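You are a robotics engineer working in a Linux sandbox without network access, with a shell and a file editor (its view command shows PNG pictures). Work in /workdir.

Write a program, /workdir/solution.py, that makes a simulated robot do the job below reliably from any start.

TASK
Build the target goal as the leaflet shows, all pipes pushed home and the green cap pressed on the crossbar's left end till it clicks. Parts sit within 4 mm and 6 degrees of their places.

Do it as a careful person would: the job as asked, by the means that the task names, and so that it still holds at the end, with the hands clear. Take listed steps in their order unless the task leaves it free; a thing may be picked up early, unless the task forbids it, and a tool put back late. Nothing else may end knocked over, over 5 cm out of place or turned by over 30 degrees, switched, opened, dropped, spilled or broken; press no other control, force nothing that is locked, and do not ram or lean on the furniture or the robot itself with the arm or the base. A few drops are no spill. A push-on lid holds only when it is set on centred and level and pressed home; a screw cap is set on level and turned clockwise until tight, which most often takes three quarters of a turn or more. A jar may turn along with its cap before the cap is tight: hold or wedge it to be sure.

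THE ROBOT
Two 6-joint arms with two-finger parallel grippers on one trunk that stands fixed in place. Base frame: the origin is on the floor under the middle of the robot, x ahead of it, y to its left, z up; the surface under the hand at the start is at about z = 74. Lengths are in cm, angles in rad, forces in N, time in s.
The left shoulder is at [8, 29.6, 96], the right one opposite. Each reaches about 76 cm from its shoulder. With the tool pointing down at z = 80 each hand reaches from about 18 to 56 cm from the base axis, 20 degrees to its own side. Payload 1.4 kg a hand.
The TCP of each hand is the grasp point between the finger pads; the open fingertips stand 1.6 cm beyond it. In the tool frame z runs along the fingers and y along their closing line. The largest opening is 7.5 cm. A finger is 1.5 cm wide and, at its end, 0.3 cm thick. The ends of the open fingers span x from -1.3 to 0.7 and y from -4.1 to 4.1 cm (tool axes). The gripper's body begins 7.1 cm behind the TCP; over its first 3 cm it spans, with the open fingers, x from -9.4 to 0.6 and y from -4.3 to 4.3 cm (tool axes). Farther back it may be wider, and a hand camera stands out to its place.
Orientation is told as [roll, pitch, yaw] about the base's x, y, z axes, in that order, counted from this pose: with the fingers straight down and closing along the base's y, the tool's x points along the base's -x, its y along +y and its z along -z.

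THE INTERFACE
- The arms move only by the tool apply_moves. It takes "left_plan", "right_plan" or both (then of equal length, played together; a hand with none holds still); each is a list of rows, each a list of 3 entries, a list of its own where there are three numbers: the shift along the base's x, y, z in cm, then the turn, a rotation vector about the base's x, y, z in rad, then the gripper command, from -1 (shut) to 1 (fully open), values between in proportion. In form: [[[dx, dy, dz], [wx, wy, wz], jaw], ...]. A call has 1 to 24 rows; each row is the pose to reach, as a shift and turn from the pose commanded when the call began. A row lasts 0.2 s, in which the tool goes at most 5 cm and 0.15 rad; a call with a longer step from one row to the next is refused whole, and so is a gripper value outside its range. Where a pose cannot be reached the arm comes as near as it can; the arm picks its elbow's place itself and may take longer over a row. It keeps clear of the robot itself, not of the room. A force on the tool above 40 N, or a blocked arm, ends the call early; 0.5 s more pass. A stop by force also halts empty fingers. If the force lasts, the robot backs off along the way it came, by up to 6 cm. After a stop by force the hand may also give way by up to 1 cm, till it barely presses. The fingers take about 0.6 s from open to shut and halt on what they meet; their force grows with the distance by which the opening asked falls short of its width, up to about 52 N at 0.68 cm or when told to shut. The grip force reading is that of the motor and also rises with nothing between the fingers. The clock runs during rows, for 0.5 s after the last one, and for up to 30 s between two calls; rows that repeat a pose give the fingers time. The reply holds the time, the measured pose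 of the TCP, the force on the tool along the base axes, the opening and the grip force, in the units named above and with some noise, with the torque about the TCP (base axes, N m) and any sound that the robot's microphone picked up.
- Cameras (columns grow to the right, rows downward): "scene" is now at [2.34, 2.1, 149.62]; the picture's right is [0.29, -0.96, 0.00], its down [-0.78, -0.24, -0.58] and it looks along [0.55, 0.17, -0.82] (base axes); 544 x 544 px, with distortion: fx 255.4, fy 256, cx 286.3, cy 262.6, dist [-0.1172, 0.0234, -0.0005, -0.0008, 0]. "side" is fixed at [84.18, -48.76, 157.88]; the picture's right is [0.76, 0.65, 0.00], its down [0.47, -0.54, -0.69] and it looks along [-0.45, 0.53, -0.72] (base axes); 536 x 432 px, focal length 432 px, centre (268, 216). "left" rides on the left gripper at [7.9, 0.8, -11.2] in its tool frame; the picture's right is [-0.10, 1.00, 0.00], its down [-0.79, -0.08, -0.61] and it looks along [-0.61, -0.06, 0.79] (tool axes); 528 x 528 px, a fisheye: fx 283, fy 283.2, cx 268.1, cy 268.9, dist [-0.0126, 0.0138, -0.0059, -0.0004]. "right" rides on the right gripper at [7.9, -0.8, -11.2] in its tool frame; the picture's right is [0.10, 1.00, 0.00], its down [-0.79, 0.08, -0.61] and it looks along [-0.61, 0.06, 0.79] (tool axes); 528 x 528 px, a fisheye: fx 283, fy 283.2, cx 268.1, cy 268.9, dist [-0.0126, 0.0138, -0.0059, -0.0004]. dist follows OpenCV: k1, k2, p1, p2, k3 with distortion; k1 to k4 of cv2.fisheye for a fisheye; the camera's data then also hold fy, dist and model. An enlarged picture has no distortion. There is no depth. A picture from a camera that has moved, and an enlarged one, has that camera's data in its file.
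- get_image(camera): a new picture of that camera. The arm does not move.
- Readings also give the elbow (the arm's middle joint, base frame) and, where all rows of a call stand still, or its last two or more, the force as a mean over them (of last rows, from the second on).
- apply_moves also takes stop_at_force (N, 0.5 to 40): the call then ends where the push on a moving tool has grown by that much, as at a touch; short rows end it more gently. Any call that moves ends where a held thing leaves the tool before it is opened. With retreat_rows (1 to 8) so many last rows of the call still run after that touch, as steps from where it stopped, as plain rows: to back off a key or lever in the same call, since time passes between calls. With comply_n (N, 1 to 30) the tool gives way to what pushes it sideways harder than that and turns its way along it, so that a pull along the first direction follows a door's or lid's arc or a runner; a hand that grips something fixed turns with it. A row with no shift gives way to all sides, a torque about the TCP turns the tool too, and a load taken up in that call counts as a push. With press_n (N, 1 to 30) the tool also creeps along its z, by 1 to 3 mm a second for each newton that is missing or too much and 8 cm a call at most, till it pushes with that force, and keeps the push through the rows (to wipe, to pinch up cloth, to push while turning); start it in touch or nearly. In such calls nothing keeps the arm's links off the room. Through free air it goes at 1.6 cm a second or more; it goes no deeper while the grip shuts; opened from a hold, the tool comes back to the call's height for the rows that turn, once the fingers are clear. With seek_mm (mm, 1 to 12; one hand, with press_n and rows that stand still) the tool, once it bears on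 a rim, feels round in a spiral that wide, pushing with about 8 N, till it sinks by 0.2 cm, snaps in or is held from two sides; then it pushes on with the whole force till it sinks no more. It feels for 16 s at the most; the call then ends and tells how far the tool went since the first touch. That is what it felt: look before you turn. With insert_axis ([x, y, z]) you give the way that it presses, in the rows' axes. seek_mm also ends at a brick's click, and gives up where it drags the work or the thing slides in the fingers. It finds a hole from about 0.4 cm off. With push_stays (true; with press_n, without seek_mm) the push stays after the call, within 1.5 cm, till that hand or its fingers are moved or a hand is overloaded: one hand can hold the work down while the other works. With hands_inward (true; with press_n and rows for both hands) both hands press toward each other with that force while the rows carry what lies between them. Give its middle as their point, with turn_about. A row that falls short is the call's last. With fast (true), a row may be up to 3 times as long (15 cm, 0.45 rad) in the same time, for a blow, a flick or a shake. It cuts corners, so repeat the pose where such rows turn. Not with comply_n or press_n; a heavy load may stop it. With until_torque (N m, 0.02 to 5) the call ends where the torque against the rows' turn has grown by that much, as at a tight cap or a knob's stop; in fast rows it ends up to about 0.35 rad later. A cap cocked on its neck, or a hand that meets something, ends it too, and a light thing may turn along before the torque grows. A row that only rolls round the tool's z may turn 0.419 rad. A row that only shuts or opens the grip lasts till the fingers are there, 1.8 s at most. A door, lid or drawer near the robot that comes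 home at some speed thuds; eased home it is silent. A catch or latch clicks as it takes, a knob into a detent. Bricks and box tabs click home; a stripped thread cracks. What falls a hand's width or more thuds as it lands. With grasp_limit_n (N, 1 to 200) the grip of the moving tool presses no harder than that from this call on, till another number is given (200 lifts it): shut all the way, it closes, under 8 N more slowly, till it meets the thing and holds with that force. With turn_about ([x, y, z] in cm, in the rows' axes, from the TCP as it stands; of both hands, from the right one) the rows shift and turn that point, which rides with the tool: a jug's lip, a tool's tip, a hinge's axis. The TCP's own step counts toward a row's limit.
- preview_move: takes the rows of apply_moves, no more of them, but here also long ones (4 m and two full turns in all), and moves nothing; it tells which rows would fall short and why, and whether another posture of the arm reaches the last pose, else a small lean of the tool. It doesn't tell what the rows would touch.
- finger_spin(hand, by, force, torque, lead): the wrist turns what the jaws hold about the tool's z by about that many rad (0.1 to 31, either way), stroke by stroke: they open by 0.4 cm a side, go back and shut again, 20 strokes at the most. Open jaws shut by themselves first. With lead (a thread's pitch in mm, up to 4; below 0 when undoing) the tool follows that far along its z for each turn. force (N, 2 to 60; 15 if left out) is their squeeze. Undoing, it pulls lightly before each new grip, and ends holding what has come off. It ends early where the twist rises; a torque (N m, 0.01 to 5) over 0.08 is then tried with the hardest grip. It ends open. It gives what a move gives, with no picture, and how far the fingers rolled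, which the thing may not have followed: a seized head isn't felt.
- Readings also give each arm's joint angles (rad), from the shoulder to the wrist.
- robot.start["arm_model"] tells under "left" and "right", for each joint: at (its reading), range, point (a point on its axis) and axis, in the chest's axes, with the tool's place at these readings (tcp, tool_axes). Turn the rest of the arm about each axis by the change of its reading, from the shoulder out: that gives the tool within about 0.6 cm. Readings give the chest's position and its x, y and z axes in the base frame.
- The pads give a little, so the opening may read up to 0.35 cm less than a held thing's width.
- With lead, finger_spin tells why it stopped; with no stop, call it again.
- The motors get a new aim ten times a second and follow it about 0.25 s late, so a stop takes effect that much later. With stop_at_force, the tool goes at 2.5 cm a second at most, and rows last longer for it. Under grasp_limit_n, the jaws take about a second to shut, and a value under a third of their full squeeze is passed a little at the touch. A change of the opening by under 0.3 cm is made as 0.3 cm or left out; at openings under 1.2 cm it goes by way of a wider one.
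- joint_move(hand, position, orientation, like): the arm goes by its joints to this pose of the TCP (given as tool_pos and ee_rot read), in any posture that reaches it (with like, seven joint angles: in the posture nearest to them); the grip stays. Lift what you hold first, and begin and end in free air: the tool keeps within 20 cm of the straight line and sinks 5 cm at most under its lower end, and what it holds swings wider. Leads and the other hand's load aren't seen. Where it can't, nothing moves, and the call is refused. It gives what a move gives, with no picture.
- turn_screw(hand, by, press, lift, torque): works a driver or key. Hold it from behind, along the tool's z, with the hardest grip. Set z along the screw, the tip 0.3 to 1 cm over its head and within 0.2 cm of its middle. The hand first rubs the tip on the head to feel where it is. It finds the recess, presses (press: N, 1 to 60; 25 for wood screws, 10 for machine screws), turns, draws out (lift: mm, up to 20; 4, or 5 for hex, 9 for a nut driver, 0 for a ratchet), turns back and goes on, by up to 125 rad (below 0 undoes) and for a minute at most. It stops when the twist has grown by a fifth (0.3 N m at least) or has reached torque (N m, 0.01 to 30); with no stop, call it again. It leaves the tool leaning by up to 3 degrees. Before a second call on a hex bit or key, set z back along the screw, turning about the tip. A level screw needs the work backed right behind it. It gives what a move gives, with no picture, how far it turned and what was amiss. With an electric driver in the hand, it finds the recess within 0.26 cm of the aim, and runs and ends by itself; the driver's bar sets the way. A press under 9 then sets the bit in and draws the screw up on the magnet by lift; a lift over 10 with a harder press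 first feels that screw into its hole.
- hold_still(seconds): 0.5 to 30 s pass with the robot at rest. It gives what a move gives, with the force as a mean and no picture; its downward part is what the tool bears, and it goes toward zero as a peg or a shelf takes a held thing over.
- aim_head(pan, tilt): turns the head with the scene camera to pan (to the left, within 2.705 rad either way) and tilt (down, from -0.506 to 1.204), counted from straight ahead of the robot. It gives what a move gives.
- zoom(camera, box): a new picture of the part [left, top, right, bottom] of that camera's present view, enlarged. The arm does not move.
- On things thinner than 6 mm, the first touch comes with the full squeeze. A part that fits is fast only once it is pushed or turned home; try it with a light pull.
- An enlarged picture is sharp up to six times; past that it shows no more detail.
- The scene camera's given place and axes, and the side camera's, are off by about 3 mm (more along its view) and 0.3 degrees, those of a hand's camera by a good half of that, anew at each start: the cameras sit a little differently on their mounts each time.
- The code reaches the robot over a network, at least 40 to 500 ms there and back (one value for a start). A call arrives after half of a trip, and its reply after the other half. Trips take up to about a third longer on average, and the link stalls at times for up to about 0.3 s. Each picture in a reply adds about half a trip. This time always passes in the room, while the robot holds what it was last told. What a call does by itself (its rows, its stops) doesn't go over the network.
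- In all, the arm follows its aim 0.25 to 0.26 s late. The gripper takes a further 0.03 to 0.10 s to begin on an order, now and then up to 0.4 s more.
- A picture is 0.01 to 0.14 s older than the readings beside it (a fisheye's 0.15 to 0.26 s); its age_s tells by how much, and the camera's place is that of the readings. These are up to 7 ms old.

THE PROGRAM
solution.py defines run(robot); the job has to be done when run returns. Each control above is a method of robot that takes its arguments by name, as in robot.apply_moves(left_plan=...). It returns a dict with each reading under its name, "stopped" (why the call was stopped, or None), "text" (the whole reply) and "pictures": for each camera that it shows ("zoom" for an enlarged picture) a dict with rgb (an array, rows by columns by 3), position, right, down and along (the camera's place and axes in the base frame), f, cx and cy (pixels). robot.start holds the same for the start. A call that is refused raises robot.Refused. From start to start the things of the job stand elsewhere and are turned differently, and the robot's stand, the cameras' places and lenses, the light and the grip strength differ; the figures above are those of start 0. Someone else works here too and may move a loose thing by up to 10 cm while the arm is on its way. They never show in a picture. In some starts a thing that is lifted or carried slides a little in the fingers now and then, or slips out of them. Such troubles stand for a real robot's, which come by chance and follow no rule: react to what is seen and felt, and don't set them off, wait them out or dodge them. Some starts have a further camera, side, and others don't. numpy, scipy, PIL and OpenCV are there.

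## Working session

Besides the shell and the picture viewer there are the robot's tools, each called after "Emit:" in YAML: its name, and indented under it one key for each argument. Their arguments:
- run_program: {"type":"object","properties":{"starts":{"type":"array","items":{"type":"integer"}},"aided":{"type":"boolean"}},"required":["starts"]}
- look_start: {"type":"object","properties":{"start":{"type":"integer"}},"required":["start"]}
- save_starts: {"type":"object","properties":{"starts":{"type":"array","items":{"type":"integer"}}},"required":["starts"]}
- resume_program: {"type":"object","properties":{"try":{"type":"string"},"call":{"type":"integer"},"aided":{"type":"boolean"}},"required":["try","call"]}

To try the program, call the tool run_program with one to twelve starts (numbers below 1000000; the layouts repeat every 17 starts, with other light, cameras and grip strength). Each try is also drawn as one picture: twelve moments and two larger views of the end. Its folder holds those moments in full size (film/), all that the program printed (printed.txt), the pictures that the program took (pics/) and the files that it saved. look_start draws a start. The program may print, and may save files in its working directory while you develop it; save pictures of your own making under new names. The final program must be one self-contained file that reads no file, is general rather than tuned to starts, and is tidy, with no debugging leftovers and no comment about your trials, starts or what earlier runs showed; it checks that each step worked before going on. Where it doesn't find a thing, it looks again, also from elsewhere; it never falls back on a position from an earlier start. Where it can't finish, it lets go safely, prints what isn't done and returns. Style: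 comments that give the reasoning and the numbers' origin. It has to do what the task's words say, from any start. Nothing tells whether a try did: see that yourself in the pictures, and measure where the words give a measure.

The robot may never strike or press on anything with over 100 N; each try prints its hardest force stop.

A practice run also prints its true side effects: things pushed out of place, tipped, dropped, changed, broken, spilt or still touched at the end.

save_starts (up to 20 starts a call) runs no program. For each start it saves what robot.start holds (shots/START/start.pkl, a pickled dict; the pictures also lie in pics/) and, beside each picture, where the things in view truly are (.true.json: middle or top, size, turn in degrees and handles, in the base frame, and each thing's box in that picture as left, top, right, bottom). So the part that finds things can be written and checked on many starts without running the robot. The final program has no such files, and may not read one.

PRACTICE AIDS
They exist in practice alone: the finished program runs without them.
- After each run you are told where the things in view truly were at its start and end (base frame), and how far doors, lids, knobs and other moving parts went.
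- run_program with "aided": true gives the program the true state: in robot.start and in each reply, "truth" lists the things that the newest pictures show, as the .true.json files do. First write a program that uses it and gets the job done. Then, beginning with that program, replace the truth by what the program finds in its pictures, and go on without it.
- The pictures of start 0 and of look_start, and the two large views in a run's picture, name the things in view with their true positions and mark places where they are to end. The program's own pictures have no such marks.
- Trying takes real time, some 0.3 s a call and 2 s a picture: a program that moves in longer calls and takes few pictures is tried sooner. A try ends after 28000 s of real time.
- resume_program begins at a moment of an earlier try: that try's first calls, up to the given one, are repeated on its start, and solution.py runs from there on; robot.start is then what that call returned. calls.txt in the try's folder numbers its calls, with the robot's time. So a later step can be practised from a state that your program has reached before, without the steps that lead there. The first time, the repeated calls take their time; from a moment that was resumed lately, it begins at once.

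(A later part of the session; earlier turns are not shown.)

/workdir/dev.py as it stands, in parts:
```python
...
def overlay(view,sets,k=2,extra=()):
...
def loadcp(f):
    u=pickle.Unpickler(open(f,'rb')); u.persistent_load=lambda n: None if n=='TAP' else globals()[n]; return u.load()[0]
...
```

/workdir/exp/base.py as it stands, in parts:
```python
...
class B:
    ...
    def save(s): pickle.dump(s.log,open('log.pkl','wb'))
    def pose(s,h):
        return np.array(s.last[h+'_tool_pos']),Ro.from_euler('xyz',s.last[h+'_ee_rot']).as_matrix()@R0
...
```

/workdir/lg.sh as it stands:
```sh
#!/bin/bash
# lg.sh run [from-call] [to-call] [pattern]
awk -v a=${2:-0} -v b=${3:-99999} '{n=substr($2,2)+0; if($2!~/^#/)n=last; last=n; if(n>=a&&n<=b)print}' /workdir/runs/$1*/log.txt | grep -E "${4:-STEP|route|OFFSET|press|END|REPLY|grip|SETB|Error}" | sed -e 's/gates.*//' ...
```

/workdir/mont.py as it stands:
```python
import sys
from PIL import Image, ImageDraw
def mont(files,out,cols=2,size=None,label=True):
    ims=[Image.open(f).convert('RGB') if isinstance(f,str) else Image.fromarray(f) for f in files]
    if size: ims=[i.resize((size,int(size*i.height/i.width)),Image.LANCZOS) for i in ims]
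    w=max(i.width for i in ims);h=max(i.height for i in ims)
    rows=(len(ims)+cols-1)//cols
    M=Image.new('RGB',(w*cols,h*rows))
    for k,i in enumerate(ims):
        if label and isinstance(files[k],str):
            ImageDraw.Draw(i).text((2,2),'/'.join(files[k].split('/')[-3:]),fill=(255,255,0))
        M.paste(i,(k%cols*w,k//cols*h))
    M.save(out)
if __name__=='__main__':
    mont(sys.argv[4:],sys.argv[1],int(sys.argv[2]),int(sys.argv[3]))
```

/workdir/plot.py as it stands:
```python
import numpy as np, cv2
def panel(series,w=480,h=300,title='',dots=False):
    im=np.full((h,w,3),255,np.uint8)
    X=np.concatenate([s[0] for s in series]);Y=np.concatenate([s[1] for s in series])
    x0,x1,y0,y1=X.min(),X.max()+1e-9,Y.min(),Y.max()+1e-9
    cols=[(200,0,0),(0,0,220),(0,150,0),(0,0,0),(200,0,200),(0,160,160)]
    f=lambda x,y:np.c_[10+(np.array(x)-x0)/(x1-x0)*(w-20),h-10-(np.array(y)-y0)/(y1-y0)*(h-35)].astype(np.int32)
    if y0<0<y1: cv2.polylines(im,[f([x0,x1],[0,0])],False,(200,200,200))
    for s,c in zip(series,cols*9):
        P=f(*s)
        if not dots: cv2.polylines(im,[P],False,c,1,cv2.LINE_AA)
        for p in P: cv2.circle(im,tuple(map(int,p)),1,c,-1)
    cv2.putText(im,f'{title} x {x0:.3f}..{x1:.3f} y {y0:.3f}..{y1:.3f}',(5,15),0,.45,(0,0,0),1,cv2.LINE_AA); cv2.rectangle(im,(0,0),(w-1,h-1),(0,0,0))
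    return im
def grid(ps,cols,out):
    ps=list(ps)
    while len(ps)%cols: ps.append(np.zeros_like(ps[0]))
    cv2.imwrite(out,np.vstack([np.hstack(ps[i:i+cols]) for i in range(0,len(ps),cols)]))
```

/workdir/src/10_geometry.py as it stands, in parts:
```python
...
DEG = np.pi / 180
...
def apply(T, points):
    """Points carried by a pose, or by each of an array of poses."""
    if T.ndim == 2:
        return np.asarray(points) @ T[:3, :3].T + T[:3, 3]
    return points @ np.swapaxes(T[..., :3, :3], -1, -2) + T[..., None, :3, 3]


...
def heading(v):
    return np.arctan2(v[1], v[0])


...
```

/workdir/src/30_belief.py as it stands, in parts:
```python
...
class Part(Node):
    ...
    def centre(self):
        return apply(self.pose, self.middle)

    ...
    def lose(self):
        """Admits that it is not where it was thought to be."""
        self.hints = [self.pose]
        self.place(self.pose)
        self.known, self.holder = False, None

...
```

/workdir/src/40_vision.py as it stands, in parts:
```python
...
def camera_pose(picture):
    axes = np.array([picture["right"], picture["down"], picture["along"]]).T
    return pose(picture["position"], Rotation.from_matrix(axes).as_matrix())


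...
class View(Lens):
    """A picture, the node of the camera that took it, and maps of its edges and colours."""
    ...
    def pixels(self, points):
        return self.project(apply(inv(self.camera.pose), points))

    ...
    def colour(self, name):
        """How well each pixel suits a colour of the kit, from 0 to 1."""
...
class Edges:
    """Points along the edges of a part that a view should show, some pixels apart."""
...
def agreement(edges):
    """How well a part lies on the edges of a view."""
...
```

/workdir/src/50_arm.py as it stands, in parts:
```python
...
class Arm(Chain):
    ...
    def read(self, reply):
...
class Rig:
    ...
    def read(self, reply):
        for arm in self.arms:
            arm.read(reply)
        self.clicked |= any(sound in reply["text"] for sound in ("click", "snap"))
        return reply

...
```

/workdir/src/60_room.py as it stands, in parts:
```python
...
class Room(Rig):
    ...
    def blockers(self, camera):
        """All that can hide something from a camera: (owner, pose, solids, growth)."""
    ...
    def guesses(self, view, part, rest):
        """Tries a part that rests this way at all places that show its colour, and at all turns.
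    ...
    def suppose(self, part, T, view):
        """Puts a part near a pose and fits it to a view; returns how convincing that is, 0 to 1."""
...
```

View /workdir/tmp/m.jpg

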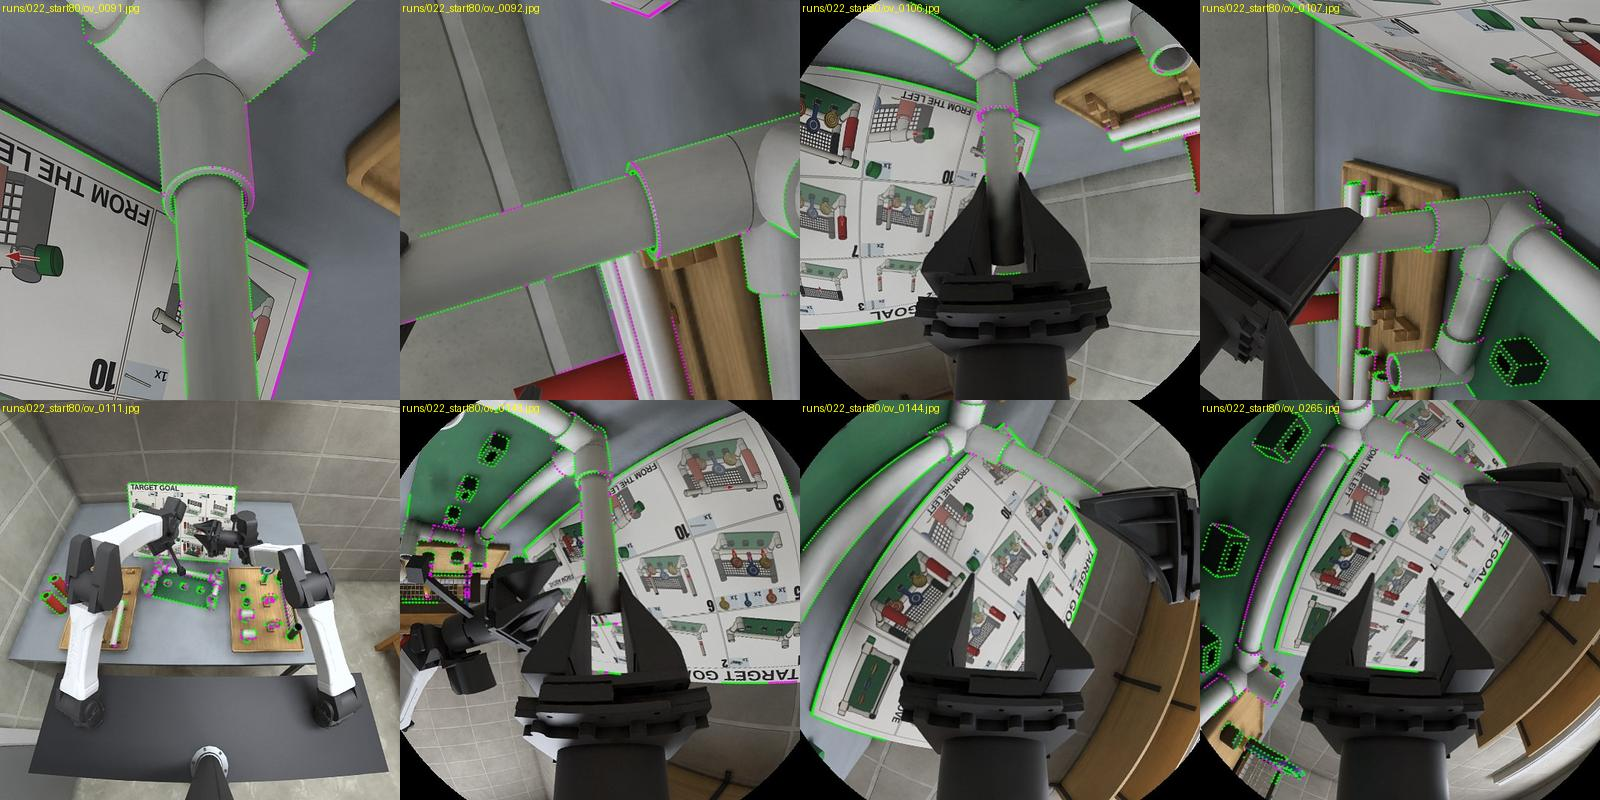

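```bash
cd /workdir && python3 mont.py tmp/m.jpg 3 528 runs/022_start80/ov_0106.jpg runs/022_start80/ov_0118.jpg runs/022_start80/ov_0126.jpg runs/022_start80/ov_0128.jpg runs/022_start80/ov_0268.jpg runs/022_start80/ov_0269.jpg; cat replay.py; W=170 ./lg.sh 022_start80 235 270 "view|OFFSET|SETB|END"
```

```text
"""replay.py run from_call stop1,stop2,...  : replays recorded replies through the run's own code; pickles the job just before the given calls"""
import os; os.environ.setdefault('OPENBLAS_NUM_THREADS','1')
import sys,glob,json,pickle,numpy as np
from PIL import Image
def picmap(d):
    calls,_=pickle.load(open(d+'/calls.pkl','rb'))
    fs=sorted([f for f in glob.glob(d+'/pics/*.json') if not os.path.basename(f).startswith('000_')],key=lambda f:int(os.path.basename(f).split('_')[0]))
    ns=[c[0] for c in calls if c[3]['pictures']]
    return calls,dict(zip(ns,fs[len(fs)-len(ns):]))
if __name__=='__main__':
    d=os.path.abspath(glob.glob('runs/'+sys.argv[1]+'*')[0]); stops=[int(x) for x in sys.argv[2].split(',')]
    calls,pm=picmap(d); calls={c[0]:c for c in calls}
    G={'__name__':'sol'}; exec(compile(open(d+'/solution_used.py').read(),'sol','exec'),G)
    os.makedirs('tmp/rp',exist_ok=True); os.chdir('tmp/rp')
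    class Done(BaseException): pass
    J=[None]
    class Fake:
        start=pickle.load(open(d+'/start.pkl','rb'))
        class Refused(Exception): pass
        def __getattr__(s,name):
            def f(**k):
                n=G['Tap'].n+1
                if n in stops:
                    G['_P'](open('../st_%s_%d.pkl'%(sys.argv[1],n),'wb')).dump((J[0],n,0)); stops.remove(n)
                    if not stops or any(n<c<min(stops) for c in cps): raise Done
                c=calls[n]; assert c[1]==name,(n,name,c[1])
                r=dict(c[3]); r['pictures']={a:dict(v,rgb=np.array(Image.open(pm[n][:-4]+'png').convert('RGB'))) for a,v in r['pictures'].items()}
                return r
            return f
    cps=[int(f[-8:-4]) for f in glob.glob(d+'/cp_*.pkl')]
    G['Room'].study=G['Room'].study.__closure__[2].cell_contents
    while stops:
        tap=G['Tap'](Fake()); c=[c for c in cps if c<min(stops)]
        if c: J[0],G['Tap'].n,tag=G['_load'](d+'/cp_%04d.pkl'%max(c),tap); job=J[0]
        else:
            job=tag=None; init=G['Worker'].__init__
            def i2(s,r): init(s,r); J[0]=s
            G['Worker'].__init__=i2
        try: G['experiment'](tap,job,tag)
        except Done: pass
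#235 view l283 n3 leafle:86/53 frame:83/75 net:87/50 yellow:21/5 tee:40/28 blackc:77/34 blackc:92/50
#235 view r283 n1 leafle:99/96 frame:77/68
#235 view l283 r283 n2 shortp:75/49
#235 SETBACK the short pipe does not go home
#239 view s311 n2 leafle:97/88 frame:75/61 orange:58/17 shortp:43/17 shortp:65/11 crossb:97/50 longpi:71/10 longpi:72/10 tee:45/9 tee:42/7 blackc:89/50
#243 view l357 n2 leafle:98/50 frame:88/70 net:79/40 blueta:62/18 greenc:84/63 blackc:95/84
#243 view l357 n3 shortp:83/50
#246 view l283 n2 leafle:80/38 frame:82/77 net:84/40 yellow:21/9 blueta:34/19 tee:55/23 greenc:90/63 blackc:84/53 blackc:91/84
#246 view l283 n2 shortp:76/48
#248 view l283 n3 leafle:79/37 frame:77/66 net:80/40 yellow:18/9 blueta:25/15 tee:55/23 greenc:90/63 blackc:82/53 blackc:91/85
#248 view l283 n2 shortp:78/50
#250 view l283 n3 leafle:84/42 frame:81/75 net:83/46 yellow:21/9 blueta:28/23 tee:38/20 greenc:84/63 blackc:82/53 blackc:91/85
#250 view l283 n2 shortp:76/31
#253 view r283 n2 leafle:98/94 frame:70/50 net:88/50 blueta:65/40 shortp:70/50 greenc:72/47 blackc:97/50
#265 view l283 n2 leafle:91/66 frame:80/74 tee:48/21 greenc:87/50
#265 view r283 n2 leafle:99/94 frame:72/17 net:90/50 blueta:65/40 greenc:91/50 blackc:97/50
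#265 view l283 r283 n3 shortp:72/35
#269 view l349 n1 leafle:87/50 frame:88/65 greenc:95/50
#269 view r283 n2 leafle:99/96 frame:79/45 net:91/50 blueta:64/37 greenc:95/50 blackc:97/50
#269 view l349 r283 n2 shortp:77/50
#269 END [ 0.01 -0.01 0. ] [-0.09 0.36 0. ]
```

View /workdir/tmp/m.jpg

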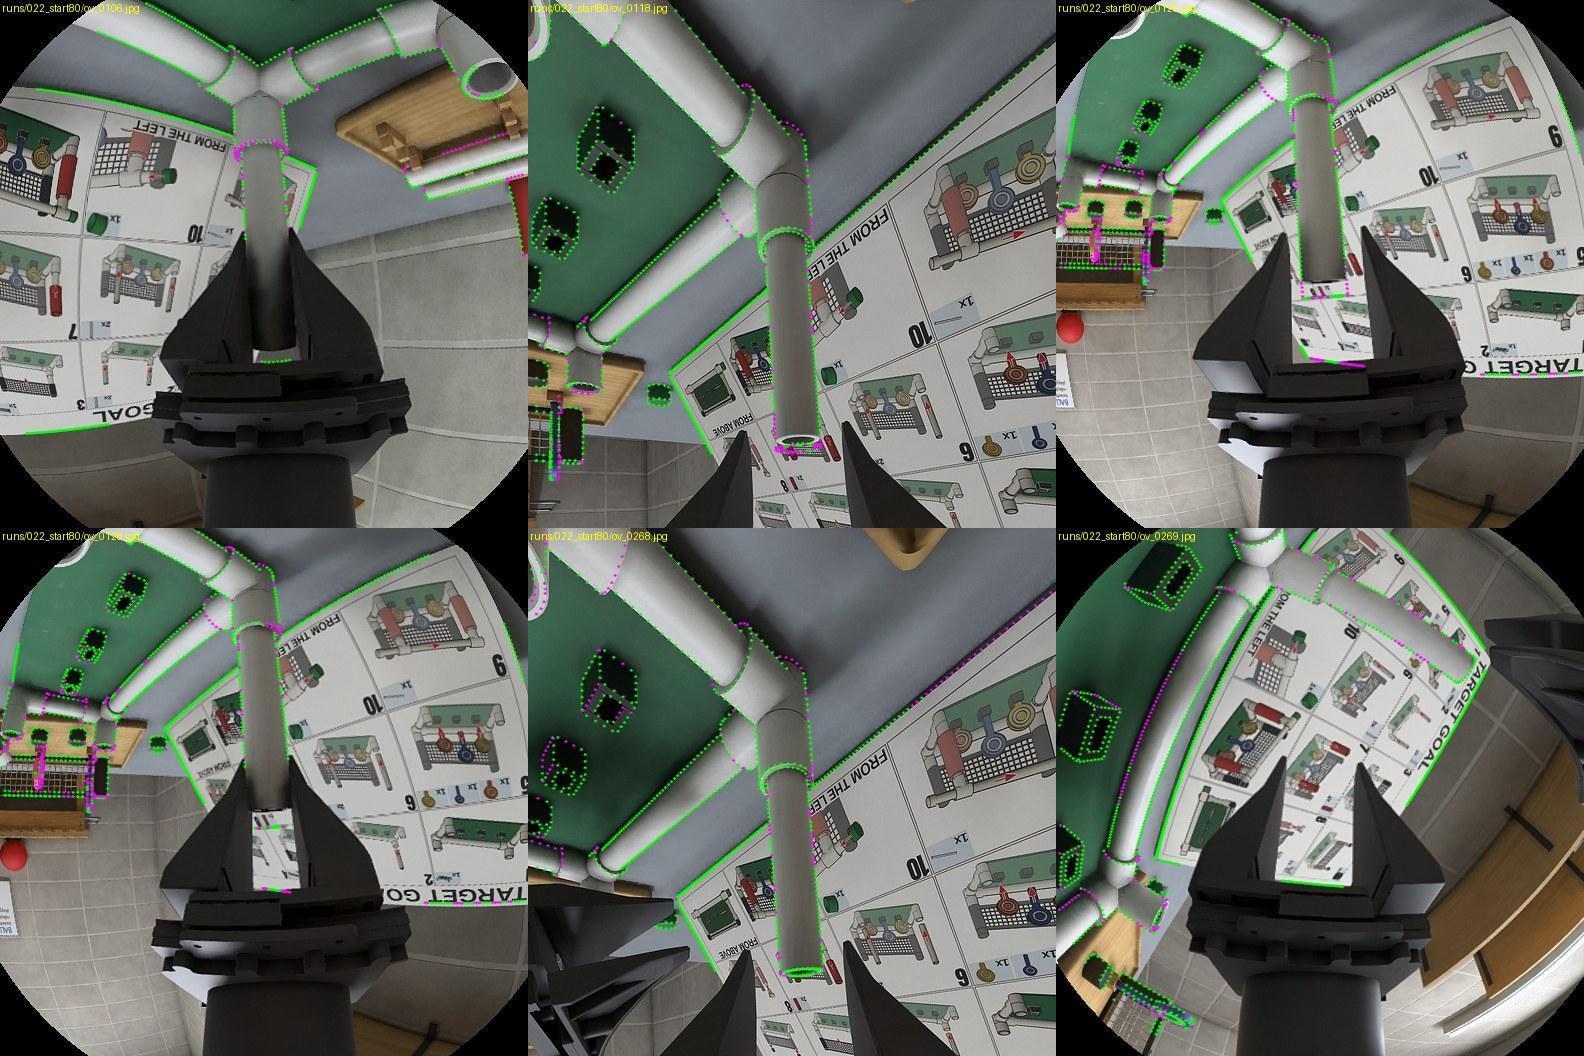

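```bash
cd /workdir && cat ed.py && cat > tmp/t49.py <<'EOF'
from dev import *
d='runs/022_start49'
job=loadcp(d+'/cp_0646.pkl')
calls,_=pickle.load(open(d+'/calls.pkl','rb')); calls={c[0]:c for c in calls}
job.read(calls[654][3])
views=[]
for n in (655,656,657):
    p=dict(calls[n][3]['pictures']['zoom']); p['rgb']=np.array(Image.open(d+'/ov_%04d.jpg'%n))
    job.head.value=camera_pose(p); views.append(View(p,job.scene))
tee=[p for p in job.parts if p.name=='tee' and p.centre[0]>25][0]
tee.lose()
v=views[2]
for r,rest in enumerate(tee.kind.rests):
    for k,view in enumerate(views):
        for c,T in job.guesses(view,tee,rest): print(r,k,round(c,2),apply(T,tee.middle),round(heading(T[:3,0])/DEG))
T=pose((31.6,-34.8,74.6),tee.pose[:3,:3])
print(job.suppose(tee,T,v),tee.centre)
e=Edges(v,tee,[b[1:] for b in job.blockers(v.camera) if b[0] is not tee],spacing=3)
print(agreement(e))
u=v.pixels(tee.centre[None])[0].astype(int)
im=overlay(v,[e],6); Image.fromarray(np.hstack([im[u[1]*6-300:u[1]*6+300,u[0]*6-300:u[0]*6+300],cv2.resize(np.repeat(np.uint8(255*v.colour('white'))[u[1]-50:u[1]+50,u[0]-50:u[0]+50,None],3,2),(600,600))])).save('tmp/m.jpg')
EOF
python3 - < tmp/t49.py
```

```text
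import glob
def sub(key,old,new):
    f=glob.glob(f'/workdir/src/{key}*.py')[0] if key[0].isdigit() else key
    s=open(f).read(); assert s.count(old)==1,(f,s.count(old),old[:60]); open(f,'w').write(s.replace(old,new))
def span(key,a,b,new):
    f=glob.glob(f'/workdir/src/{key}*.py')[0] if key[0].isdigit() else key
    s=open(f).read(); assert s.count(a)==1,(f,s.count(a),a); i=s.index(a); j=s.index(b,i+1) if b else len(s); open(f,'w').write(s[:i]+new+s[j:])
0 0 -0.13 [57.33  10.33  76.877] 93
0 0 -0.06 [56.33  12.67  76.877] -173
0 0 -0.05 [57.33  15.33  76.877] -67
0 0 -0.05 [57.33  10.33  76.877] -80
0 0 -0.04 [53.     9.67  76.877] -67
0 0 -0.04 [57.33  15.    76.877] 93
0 1 -0.3 [49.33   0.    76.877] -13
0 1 -0.19 [49.     0.33  76.877] 173
0 1 -0.18 [48.     6.33  76.877] -107
0 1 -0.17 [57.33  15.33  76.877] 120
0 1 -0.13 [ 49.33  -16.33   76.877] 67
0 1 -0.11 [48.     6.33  76.877] 67
0 2 -0.32 [ 32.    -35.33   76.877] -173
0 2 -0.3 [ 32.    -35.33   76.877] 0
0 2 -0.12 [ 45.33  -16.     76.877] -40
0 2 -0.1 [ 45.33  -16.     76.877] 133
0 2 -0.08 [ 48.67  -13.33   76.877] 173
0 2 -0.07 [ 46.33  -13.67   76.877] 0
1 0 -0.1 [51.147  9.765 75.77 ] 175
1 0 -0.09 [55.619 11.043 75.77 ] 37
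1 0 -0.06 [54.487 15.575 75.77 ] -175
1 0 -0.04 [54.344 11.694 75.77 ] -55
1 0 -0.03 [54.857 14.67  75.77 ] 0
1 0 -0.01 [57.839 13.928 75.77 ] -65
1 1 -0.2 [51.125 -7.954 75.77 ] 18
1 1 -0.19 [ 49.179 -11.928  75.77 ] 65
1 1 -0.18 [52.179  2.742 75.77 ] 65
1 1 -0.13 [52.147  5.425 75.77 ] 175
1 1 -0.13 [ 50.517 -16.     75.77 ] 0
1 1 -0.11 [ 48.813 -12.848  75.77 ] -83
1 2 -0.2 [ 48.813 -12.848  75.77 ] -83
1 2 -0.2 [ 49.344 -10.354  75.77 ] 55
1 2 -0.09 [ 50.179 -10.072  75.77 ] -65
1 2 -0.07 [ 49.147 -12.235  75.77 ] 175
1 2 -0.06 [ 48.112 -15.213  75.77 ] 138
1 2 -0.02 [ 50.051 -12.779  75.77 ] 28
2 0 -0.38 [59.487 15.594 76.49 ] 103
2 0 -0.27 [58.436 14.852 76.49 ] 175
2 0 -0.19 [49.111  5.776 76.49 ] 41
2 0 -0.14 [51.815 10.399 76.49 ] -154
2 0 -0.1 [55.955 10.438 76.49 ] -62
2 0 -0.07 [60.285 17.108 76.49 ] -62
2 1 -0.54 [59.487 15.594 76.49 ] 103
2 1 -0.36 [50.986  2.474 76.49 ] 165
2 1 -0.35 [58.    14.483 76.49 ] 0
2 1 -0.32 [48.843  6.264 76.49 ] -103
2 1 -0.22 [ 48.212 -14.167  76.49 ] 10
2 1 -0.21 [50.67   0.143 76.49 ] 0
2 2 -0.33 [ 47.542 -14.497  76.49 ] 10
2 2 -0.16 [ 55.061 -16.689  76.49 ] -31
2 2 -0.14 [ 32.014 -35.526  76.49 ] -165
2 2 -0.13 [ 49.157 -11.736  76.49 ] 103
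2 2 -0.12 [ 48.542 -12.167  76.49 ] 10
2 2 -0.09 [ 58.045 -13.892  76.49 ] 62
0.33116692907761963 [ 31.66  -34.771  77.021]
Fit(share=np.float64(0.5610389610389609), worst=np.float64(0.04261398048920235), points=98)
```

View /workdir/tmp/m.jpg

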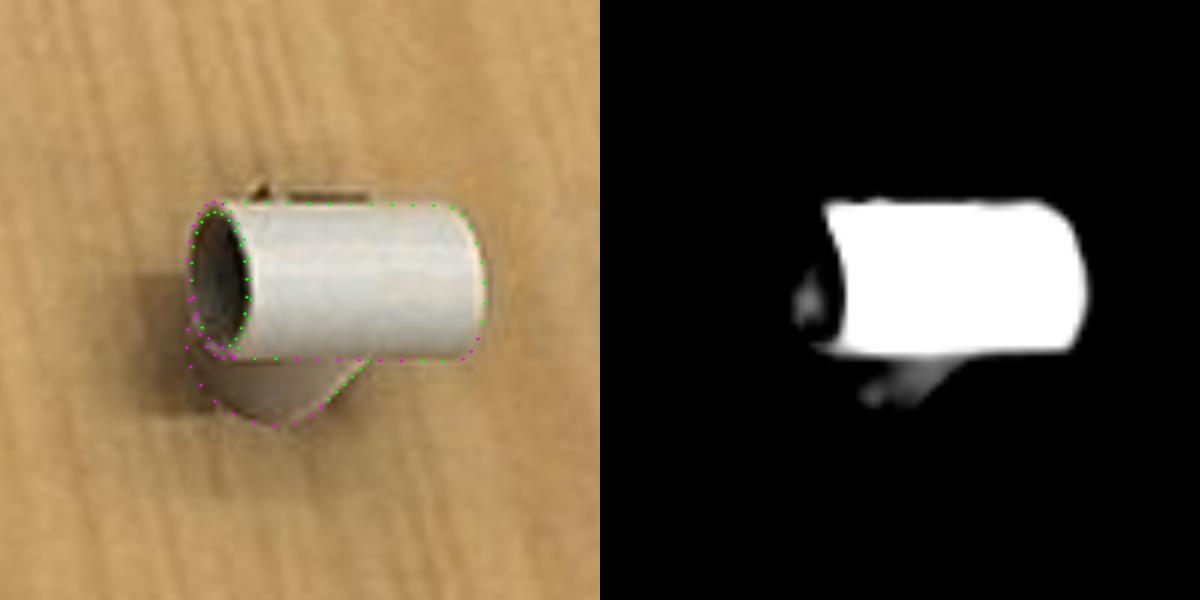

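```bash
cd /workdir && W=190 ./lg.sh 022_start38 905 978 "GAUGE|move|grip|SETB|TRUE (tee|long|cross|frame)" | tail -42; python3 - <<'EOF'
import pickle,numpy as np
calls,_=pickle.load(open('runs/022_start38/calls.pkl','rb'))
for c in calls:
    if 925<c[0]<978 and c[1]=='apply_moves':
        r=c[3]; t=[x for x in r.get('truth',[]) if x['name']=='tee fitting']
        print(c[0],list(c[2])[0],r['right_tool_pos'],r['right_force'],r['right_opening'],[x['centre'] for x in t])
EOF
```

```text
#907 move right 45 [ 46.45 -30.83 90.69] err [ 0.03 -0.16 -0.06] dq [-1639 214 -529 1122 -1665 44] e [-1 2 -4 3 7 -4] F [1. 0. 0.]
#910 SETBACK the arm fell short
#911 move right 6 [ 43.3 -27.79 95.78] err [-0.09 -0.05 -0.13] dq [ -5 -181 148 5 -150 168] e [-2 7 -3 9 1 -5] F [-0. -1. -0.]
#915 move left 27 [ 26.78 -23.04 93.75] err [0.03 0.02 0.17] dq [ 155 -18 869 -773 56 -1289] e [-1 -3 0 -1 2 7] F [ 0. 1. -0.]
#916 GAUGE tee [ 0.07 0.46 -0. ]
#918 move left 43 [ 23.22 32.42 131.53] err [-0.19 -0.04 0.04] dq [-1530 -1204 -509 1461 -494 919] e [-20 -7 3 -1 -25 -9] F [-0. 1. -2.]
#920 move right 18 [ 36.83 -24.2 99.07] err [-0.04 -0.01 0.09] dq [ 334 -349 115 219 390 -1102] e [-2 -2 -1 0 -4 11] F [-0. 0. -1.]
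#922 move right 5 [ 37. -22.34 95.13] err [ 0.03 -0.22 0.13] dq [ 68 7 154 -197 2 68] e [-5 0 -6 9 4 -7] F [ 1. -1. 1.]
#924 move right 1 [ 37. -22.03 94.82] err [ 0.07 0.06 -0.17] dq [ 7 -3 10 -11 -5 7] e [ 0 3 4 -7 -3 -2] F [ 0. -0. -0.]
#926 grip right (0, 200) 2.85 55.3
#944 grip right (4.65,) 4.67 0.0
#945 move right 3 [ 36.86 -24.83 98.89] err [ 0.34 -0.06 0.19] dq [ -70 -5 -153 195 -4 -79] e [ -5 5 -12 0 -5 -3] F [ 1. -0. -0.]
#947 move right 21 [ 43.94 -33.28 90.83] err [ 0.17 -0.19 0.11] dq [-409 314 64 -506 -238 1170] e [ 2 4 -15 11 10 -13] F [1. 1. 0.]
#950 move left 44 [ 26.65 -23.11 93.62] err [ 0. 0.26 -0.03] dq [ 1554 1222 489 -1449 520 -915] e [-2 -8 9 6 -3 10] F [0. 1. 0.]
#951 GAUGE tee [ 0.04 0.28 -0. ]
#953 move left 35 [ 23.2 32.4 131.86] err [-0.2 -0.07 0.38] dq [-1532 -1207 -500 1444 -492 914] e [ 15 5 -21 9 15 3] F [ 0. -0. -1.]
#955 move right 24 [ 36.76 -24.37 98.83] err [-0.01 0.01 -0.24] dq [ 412 -334 -35 474 213 -1120] e [-2 3 7 -7 -4 7] F [ 1. 0. -0.]
#957 move right 5 [ 36.96 -22.32 95.14] err [-0.01 -0.08 0.07] dq [ 74 17 128 -169 10 39] e [-1 2 -6 8 3 -1] F [ 0. -0. 0.]
#959 move right 1 [ 36.84 -22.18 94.92] err [-0.11 -0. -0.12] dq [ 2 -8 15 -17 -7 -1] e [ 0 -1 5 -1 -1 0] F [ 1. -0. 0.]
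#961 grip right (0, 200) 2.85 54.5
#974 grip right (4.65,) 4.67 0.1
#975 move right 4 [ 36.97 -24.68 98.79] err [ 0.25 0.07 -0.07] dq [ -71 -6 -152 195 -5 -80] e [ 1 7 -4 -6 -2 3] F [1. 1. 0.]
#977 move right 16 [ 24.64 -32.85 131.91] err [-0.28 -0.19 0.56] dq [-197 -691 -489 -113 494 1452] e [ 1 -6 -8 -10 16 3] F [-0. 1. -1.]
#978 TRUE frame [ 43.8 -10.4 76.9] -94.0 0 believed [ 43.63 -10.26 73.76]
#978 TRUE crossbar [-6.03 0.18 21.3 ] yaw 91.0 tilt 90.0 [19.4 23.3] believed [-6.07 0.38 21.34] [89.73 5.62 -4.98]
#978 TRUE long pipe [ -5.85 -12.34 11.4 ] yaw -46.0 tilt 179.0 [ 2.9 19.9] believed [ -5.94 -12.51 11.4 ] [ 0.14 0.36 -1.81]
#978 TRUE long pipe [-6.09 12.51 11.4 ] yaw 74.0 tilt 1.0 [ 2.9 19.9] believed [-5.96 12.49 11.41] [-0.14 0.39 5.66]
#978 TRUE tee [-6.19 12.6 20.2 ] yaw 1.0 tilt 1.0 [17.5 22.9] believed [-6.08 12.62 20.04] [ 0.59 -0.04 1.64]
#978 TRUE tee [ -5.87 -12.14 20.2 ] yaw 181.0 tilt 2.0 [17.5 22.9] believed [ -5.93 -12.18 19.98] [-1.17 0.47 -0.08]
926 right_plan [37.33, -21.74, 95.53] [0.7, -0.2, 0.5] 2.85 [[37.1, -22.0, 94.2], [38.5, 2.6, 94.2]]
927 right_plan [37.35, -21.83, 95.52] [-0.4, -0.5, -0.7] 2.85 [[37.1, -22.0, 94.2], [38.5, 2.6, 94.2]]
928 right_plan [37.33, -21.78, 95.52] [0.5, -1.1, 0.9] 2.85 [[37.1, -22.0, 94.2], [38.5, 2.6, 94.2]]
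929 right_plan [37.34, -21.82, 95.53] [0.3, -0.1, 1.7] 2.85 [[37.1, -22.0, 94.2], [38.5, 2.6, 94.2]]
930 right_plan [37.32, -21.8, 95.52] [0.8, -0.5, 1.7] 2.85 [[37.1, -22.0, 94.2], [38.5, 2.6, 94.2]]
931 right_plan [37.33, -21.9, 95.53] [1.2, -0.4, 1.8] 2.85 [[37.1, -22.0, 94.2], [38.5, 2.6, 94.2]]
932 right_plan [37.32, -21.88, 95.52] [0.3, -0.6, 2.1] 2.85 [[37.1, -22.0, 94.2], [38.5, 2.6, 94.2]]
933 right_plan [37.31, -21.93, 95.51] [-1.2, 0.2, 2.8] 2.85 [[37.1, -22.0, 94.2], [38.5, 2.6, 94.2]]
934 right_plan [37.31, -21.97, 95.52] [0.2, 0.0, 1.7] 2.85 [[37.1, -22.0, 94.2], [38.5, 2.6, 94.2]]
935 right_plan [37.3, -21.99, 95.51] [-0.3, 0.5, 2.2] 2.85 [[37.1, -22.0, 94.2], [38.5, 2.6, 94.2]]
936 right_plan [37.3, -21.99, 95.51] [0.2, -0.1, 3.1] 2.85 [[37.1, -22.0, 94.2], [38.5, 2.6, 94.2]]
937 right_plan [37.27, -22.01, 95.5] [0.3, 1.1, 3.3] 2.85 [[37.1, -22.0, 94.2], [38.5, 2.6, 94.2]]
938 right_plan [37.25, -22.01, 95.47] [0.8, 0.7, 3.4] 2.85 [[37.1, -22.0, 94.2], [38.5, 2.6, 94.2]]
939 right_plan [37.22, -22.03, 95.46] [1.5, -0.3, 3.3] 2.85 [[37.1, -22.0, 94.2], [38.5, 2.6, 94.2]]
940 right_plan [37.22, -22.05, 95.46] [1.0, 1.1, 3.1] 2.85 [[37.1, -22.0, 94.2], [38.5, 2.6, 94.2]]
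941 right_plan [37.22, -22.07, 95.47] [0.0, 0.9, 2.2] 2.85 [[37.1, -22.0, 94.2], [38.5, 2.6, 94.2]]
942 right_plan [37.25, -22.08, 95.48] [0.6, 1.3, 4.1] 2.85 [[37.1, -22.0, 94.2], [38.5, 2.6, 94.2]]
943 right_plan [37.25, -22.17, 95.48] [0.3, 3.7, 3.3] 2.85 [[37.1, -22.1, 94.2], [38.5, 2.6, 94.2]]
944 right_plan [36.95, -22.49, 95.38] [-1.1, 0.6, -0.3] 4.67 [[37.1, -22.1, 94.2], [38.5, 2.6, 94.2]]
945 right_plan [37.18, -24.75, 99.54] [1.2, -0.1, -0.1] 4.67 [[37.1, -22.1, 94.2], [38.5, 2.6, 94.2]]
946 right_plan [44.36, -33.93, 93.89] [-0.5, -0.3, 0.6] 4.67 [[37.1, -22.1, 94.2], [38.5, 2.6, 94.2]]
947 right_plan [44.11, -33.84, 91.18] [0.6, 1.0, 0.0] 4.67 [[37.1, -22.1, 94.2], [38.5, 2.6, 94.2]]
949 left_plan [44.11, -33.83, 91.18] [0.7, 0.3, 0.0] 4.67 [[37.1, -22.1, 94.2], [38.5, 2.6, 94.2]]
950 left_plan [44.11, -33.83, 91.18] [-0.1, 0.6, -0.6] 4.67 [[37.1, -22.1, 94.2], [38.5, 2.6, 94.2]]
952 left_plan [44.11, -33.83, 91.18] [-0.6, 0.7, 0.1] 4.67 [[37.1, -22.1, 94.2], [38.5, 2.6, 94.2]]
953 left_plan [44.11, -33.83, 91.18] [0.6, 0.5, -0.1] 4.67 [[37.1, -22.1, 94.2], [38.5, 2.6, 94.2]]
954 right_plan [37.66, -25.05, 103.54] [2.1, 0.3, 0.5] 4.67 [[37.1, -22.1, 94.2], [38.5, 2.6, 94.2]]
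955 right_plan [37.05, -24.32, 99.45] [0.7, 0.0, -0.3] 4.67 [[37.1, -22.1, 94.2], [38.5, 2.6, 94.2]]
957 right_plan [37.31, -22.1, 95.87] [0.3, -0.2, 0.0] 4.67 [[37.1, -22.1, 94.2], [38.5, 2.6, 94.2]]
959 right_plan [37.27, -21.96, 95.68] [1.0, -0.1, 0.1] 4.67 [[37.1, -22.1, 94.2], [38.5, 2.6, 94.2]]
961 right_plan [37.27, -21.97, 95.68] [0.4, 0.3, 1.5] 2.85 [[37.1, -22.1, 94.2], [38.5, 2.6, 94.2]]
962 right_plan [37.28, -21.98, 95.68] [0.9, -0.4, 1.0] 2.85 [[37.1, -22.1, 94.2], [38.5, 2.6, 94.2]]
963 right_plan [37.27, -21.98, 95.67] [-1.2, 0.0, 0.7] 2.85 [[37.1, -22.1, 94.2], [38.5, 2.6, 94.2]]
964 right_plan [37.27, -21.98, 95.66] [-0.6, 0.2, -0.1] 2.85 [[37.1, -22.1, 94.2], [38.5, 2.6, 94.2]]
965 right_plan [37.26, -22.05, 95.69] [1.8, -0.2, 0.8] 2.85 [[37.1, -22.1, 94.2], [38.5, 2.6, 94.2]]
966 right_plan [37.3, -22.12, 95.66] [0.7, 0.8, 0.9] 2.85 [[37.1, -22.1, 94.2], [38.5, 2.6, 94.2]]
967 right_plan [37.28, -22.11, 95.64] [0.7, 0.6, 0.7] 2.85 [[37.1, -22.1, 94.2], [38.5, 2.6, 94.2]]
968 right_plan [37.28, -22.14, 95.64] [-0.5, 0.3, 1.4] 2.85 [[37.1, -22.1, 94.2], [38.5, 2.6, 94.2]]
969 right_plan [37.26, -22.21, 95.64] [0.0, 0.6, 0.3] 2.85 [[37.1, -22.1, 94.2], [38.5, 2.6, 94.2]]
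970 right_plan [37.26, -22.24, 95.65] [0.4, 0.7, 1.9] 2.85 [[37.1, -22.1, 94.2], [38.5, 2.6, 94.2]]
971 right_plan [37.26, -22.26, 95.65] [0.0, 0.2, 1.4] 2.85 [[37.1, -22.1, 94.2], [38.5, 2.6, 94.2]]
972 right_plan [37.24, -22.26, 95.63] [-0.2, 1.0, 1.8] 2.85 [[37.1, -22.1, 94.2], [38.5, 2.6, 94.2]]
973 right_plan [37.23, -22.27, 95.65] [0.0, 0.9, 3.0] 2.85 [[37.1, -22.1, 94.2], [38.5, 2.6, 94.2]]
974 right_plan [37.22, -22.45, 95.62] [0.5, 0.0, 0.2] 4.67 [[37.1, -22.1, 94.2], [38.5, 2.6, 94.2]]
975 right_plan [37.31, -24.6, 99.54] [0.8, 0.8, 0.4] 4.67 [[37.1, -22.1, 94.2], [38.5, 2.6, 94.2]]
976 right_plan [24.23, -33.45, 133.41] [0.6, 0.6, 0.2] 4.67 [[37.1, -22.1, 94.2], [38.5, 2.6, 94.2]]
977 right_plan [24.15, -33.22, 133.53] [-0.4, 0.8, -0.8] 4.67 [[37.1, -22.1, 94.2], [38.5, 2.6, 94.2]]
```

```bash
cd /workdir && W=170 ./lg.sh 022_start43 860 1110 "STEP|route|OFFSET|END|REPLY|grip|SETB|press" | cut -c1-130 | head -120
```

```text
#863 OFFSET [-0.02 -0.17 6.74] [-0.3 0.24 0. ] 
#868 OFFSET [ 0.06 -0.2 6.4 ] [-0.48 -0.12 0. ] 
#873 OFFSET [-0.01 -0.27 6.53] [-0.65 0.11 0. ] 
#878 OFFSET [-0.12 0.13 6.53] [ 0.32 0.37 -0. ] 
#883 OFFSET [-0.11 0.1 6.47] [ 0.22 0.28 -0. ] 
#888 OFFSET [-0.17 -0.03 6.52] [-0.06 0.47 0. ] 
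#893 OFFSET [-0.17 -0.01 6.5 ] [-0.02 0.43 0. ] 
#898 OFFSET [-0.02 -0.05 6.55] [-0.09 0.15 0. ] 
#903 OFFSET [ 0.52 -0.04 6.25] [-0. -1.29 0. ] 
#908 OFFSET [-0.15 -0.04 6.51] [-0.05 0.51 0. ] 
#913 OFFSET [-0.13 -0.04 6.55] [-0.06 0.42 0. ] 
#918 OFFSET [-0.03 -0.06 6.68] [-0.12 0.19 0. ] 
#923 OFFSET [ 0.43 -0.12 6.22] [-0.16 -1.01 0. ] 
#924 SETBACK the crossbar does not go in
#925 grip right (0, 200) 2.74 53.9
#926 grip right (4.54,) 4.54 0.1
#941 grip right (0, 200) 2.72 53.8
#948 OFFSET [ 0.38 -1.11 6.45] [-2.64 -0.58 0. ] 
#953 OFFSET [ 0.18 -0.27 6.82] [-0.53 -0.4 0. ] 
#958 OFFSET [ 0.1 -0.16 6.69] [-0.35 -0.11 0. ] 
#963 OFFSET [-0.05 -0.17 6.42] [-0.36 0.15 0. ] 
#968 OFFSET [-0.03 -0.08 6.42] [-0.19 0.15 0. ] 
#973 OFFSET [ 0.24 -0.13 6.33] [-0.28 -0.96 0. ] 
#978 OFFSET [-0.15 -0.03 6.17] [-0.04 0.28 0. ] 
#983 OFFSET [-0.81 -0.02 6.26] [-0.06 1.57 0. ] 
#988 OFFSET [0.22 0.06 6.45] [ 0.23 -0.69 0. ] 
#993 OFFSET [-0.1 0.08 6.12] [ 0.24 -0.06 0. ] 
#998 OFFSET [-0.18 -0.01 5.96] [-0.11 -0.03 0. ] 
#1003 grip right (4.5200000000000005,) 4.52 0.0
#1006 END [-0.15 0. 0.02] [ 0.12 0.16 -0. ]
#1007 STEP 15 green cap
#1008 route green cap [ 62.96 -33.3 75.37] pick right at[-0.5 0. 1.8] z[ 0.5 0. -0.9] x[-0.9 0. -0.5] w2.8 0.8s
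#1019 grip right (0, 200) 2.74 54.1
#1021 route green cap [ 63.03 -33.38 79.82] put 0.6s
#1027 grip right (4.54,) 4.54 0.0
#1028 route green cap [40.57 -5.87 75.11] pick left at[-0.9 0. 2.3] z[ 0.6 0. -0.8] x[-0.8 0. -0.6] w2.8 1.1s
#1036 grip left (0, 200) 2.74 54.6
#1038 route green cap [40.68 -5.74 79.21] fit 0.6s
#1046 grip right (0, 200) 2.75 54.0
#1051 OFFSET [2.24 0.07 6.17] [-0.51 0.63 0. ] 
#1053 OFFSET [2.21 0.08 6.15] [-0.44 0.82 0. ] 
#1056 OFFSET [0.39 0.21 3.49] [ 0.12 0.02 -0. ] 
#1058 OFFSET [0.4 0.21 3.48] [ 0.27 0.09 -0. ] 
#1058 SETBACK the green cap cannot be made out at its place
#1059 grip left (0, 200) 2.74 54.3
#1060 grip right (0, 200) 2.75 54.3
#1062 grip right (4.55,) 4.55 0.1
#1064 route green cap [46.71 14.48 95.18] fit 0.6s
#1072 grip right (0, 200) 2.74 53.6
#1077 OFFSET [-0.04 -0.43 5.77] [ 0.15 -0.01 0. ] 
#1079 OFFSET [-2.19 -1.2 5.61] [ 0.13 -0.04 0. ] 
#1082 OFFSET [0.59 0.81 3.07] [ 0.21 -0.38 0. ] 
#1085 OFFSET [0.28 0.34 2.31] [-0.2 -0.01 0. ] 
#1088 OFFSET [ 0.28 -0.2 2.26] [-0.41 0.34 0. ] 
#1091 OFFSET [0.12 0.23 2.24] [ 0.28 0.39 -0. ] 
#1094 OFFSET [0.22 0.09 2.21] [-0.01 0.27 0. ] 
#1096 press 4 F [ 1.4 0.9 -0.2] [0.24 0.08 0.62] [-0.39 1.71 0. ] 2.74
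#1098 OFFSET [-0. 0.02 0.73] [-0.36 1.48 0. ] 
#1099 press 4 F [ 2.5 1. -0.2] [-0.02 -0.06 0.43] [-0.25 1.62 0. ] 2.74
#1100 press 8 F [2. 4.3 0.5] [ 0.05 0.03 -0.26] [-0.22 2.02 0. ] 2.74
#1101 press 8 F [1.9 6.8 0.4] [ 0.03 -0.01 -0.34] [-0.11 1.59 0. ] 2.74
#1102 press 12 F [ 1.9 10.3 0.3] [ 0.05 -0.04 -0.48] [-0.27 1.42 0. ] 2.74
#1103 REPLY ['heard: snap'] None
#1103 press 16 F [ 1.6 13.1 0. ] [ 0.24 -0.02 -0.9 ] [-0.32 1.52 0. ] 2.74
#1104 press 4.0 F [1.9 4. 0.4] [-0.02 -0.02 -0.43] [-0.14 0.24 0. ] 2.74
#1105 press 0 F [ 0.1 -0.2 0.2] [-0.38 -0.01 0.03] [-0.07 -0.01 0. ] 2.74
#1108 grip left (4.54,) 4.54 0.3
```

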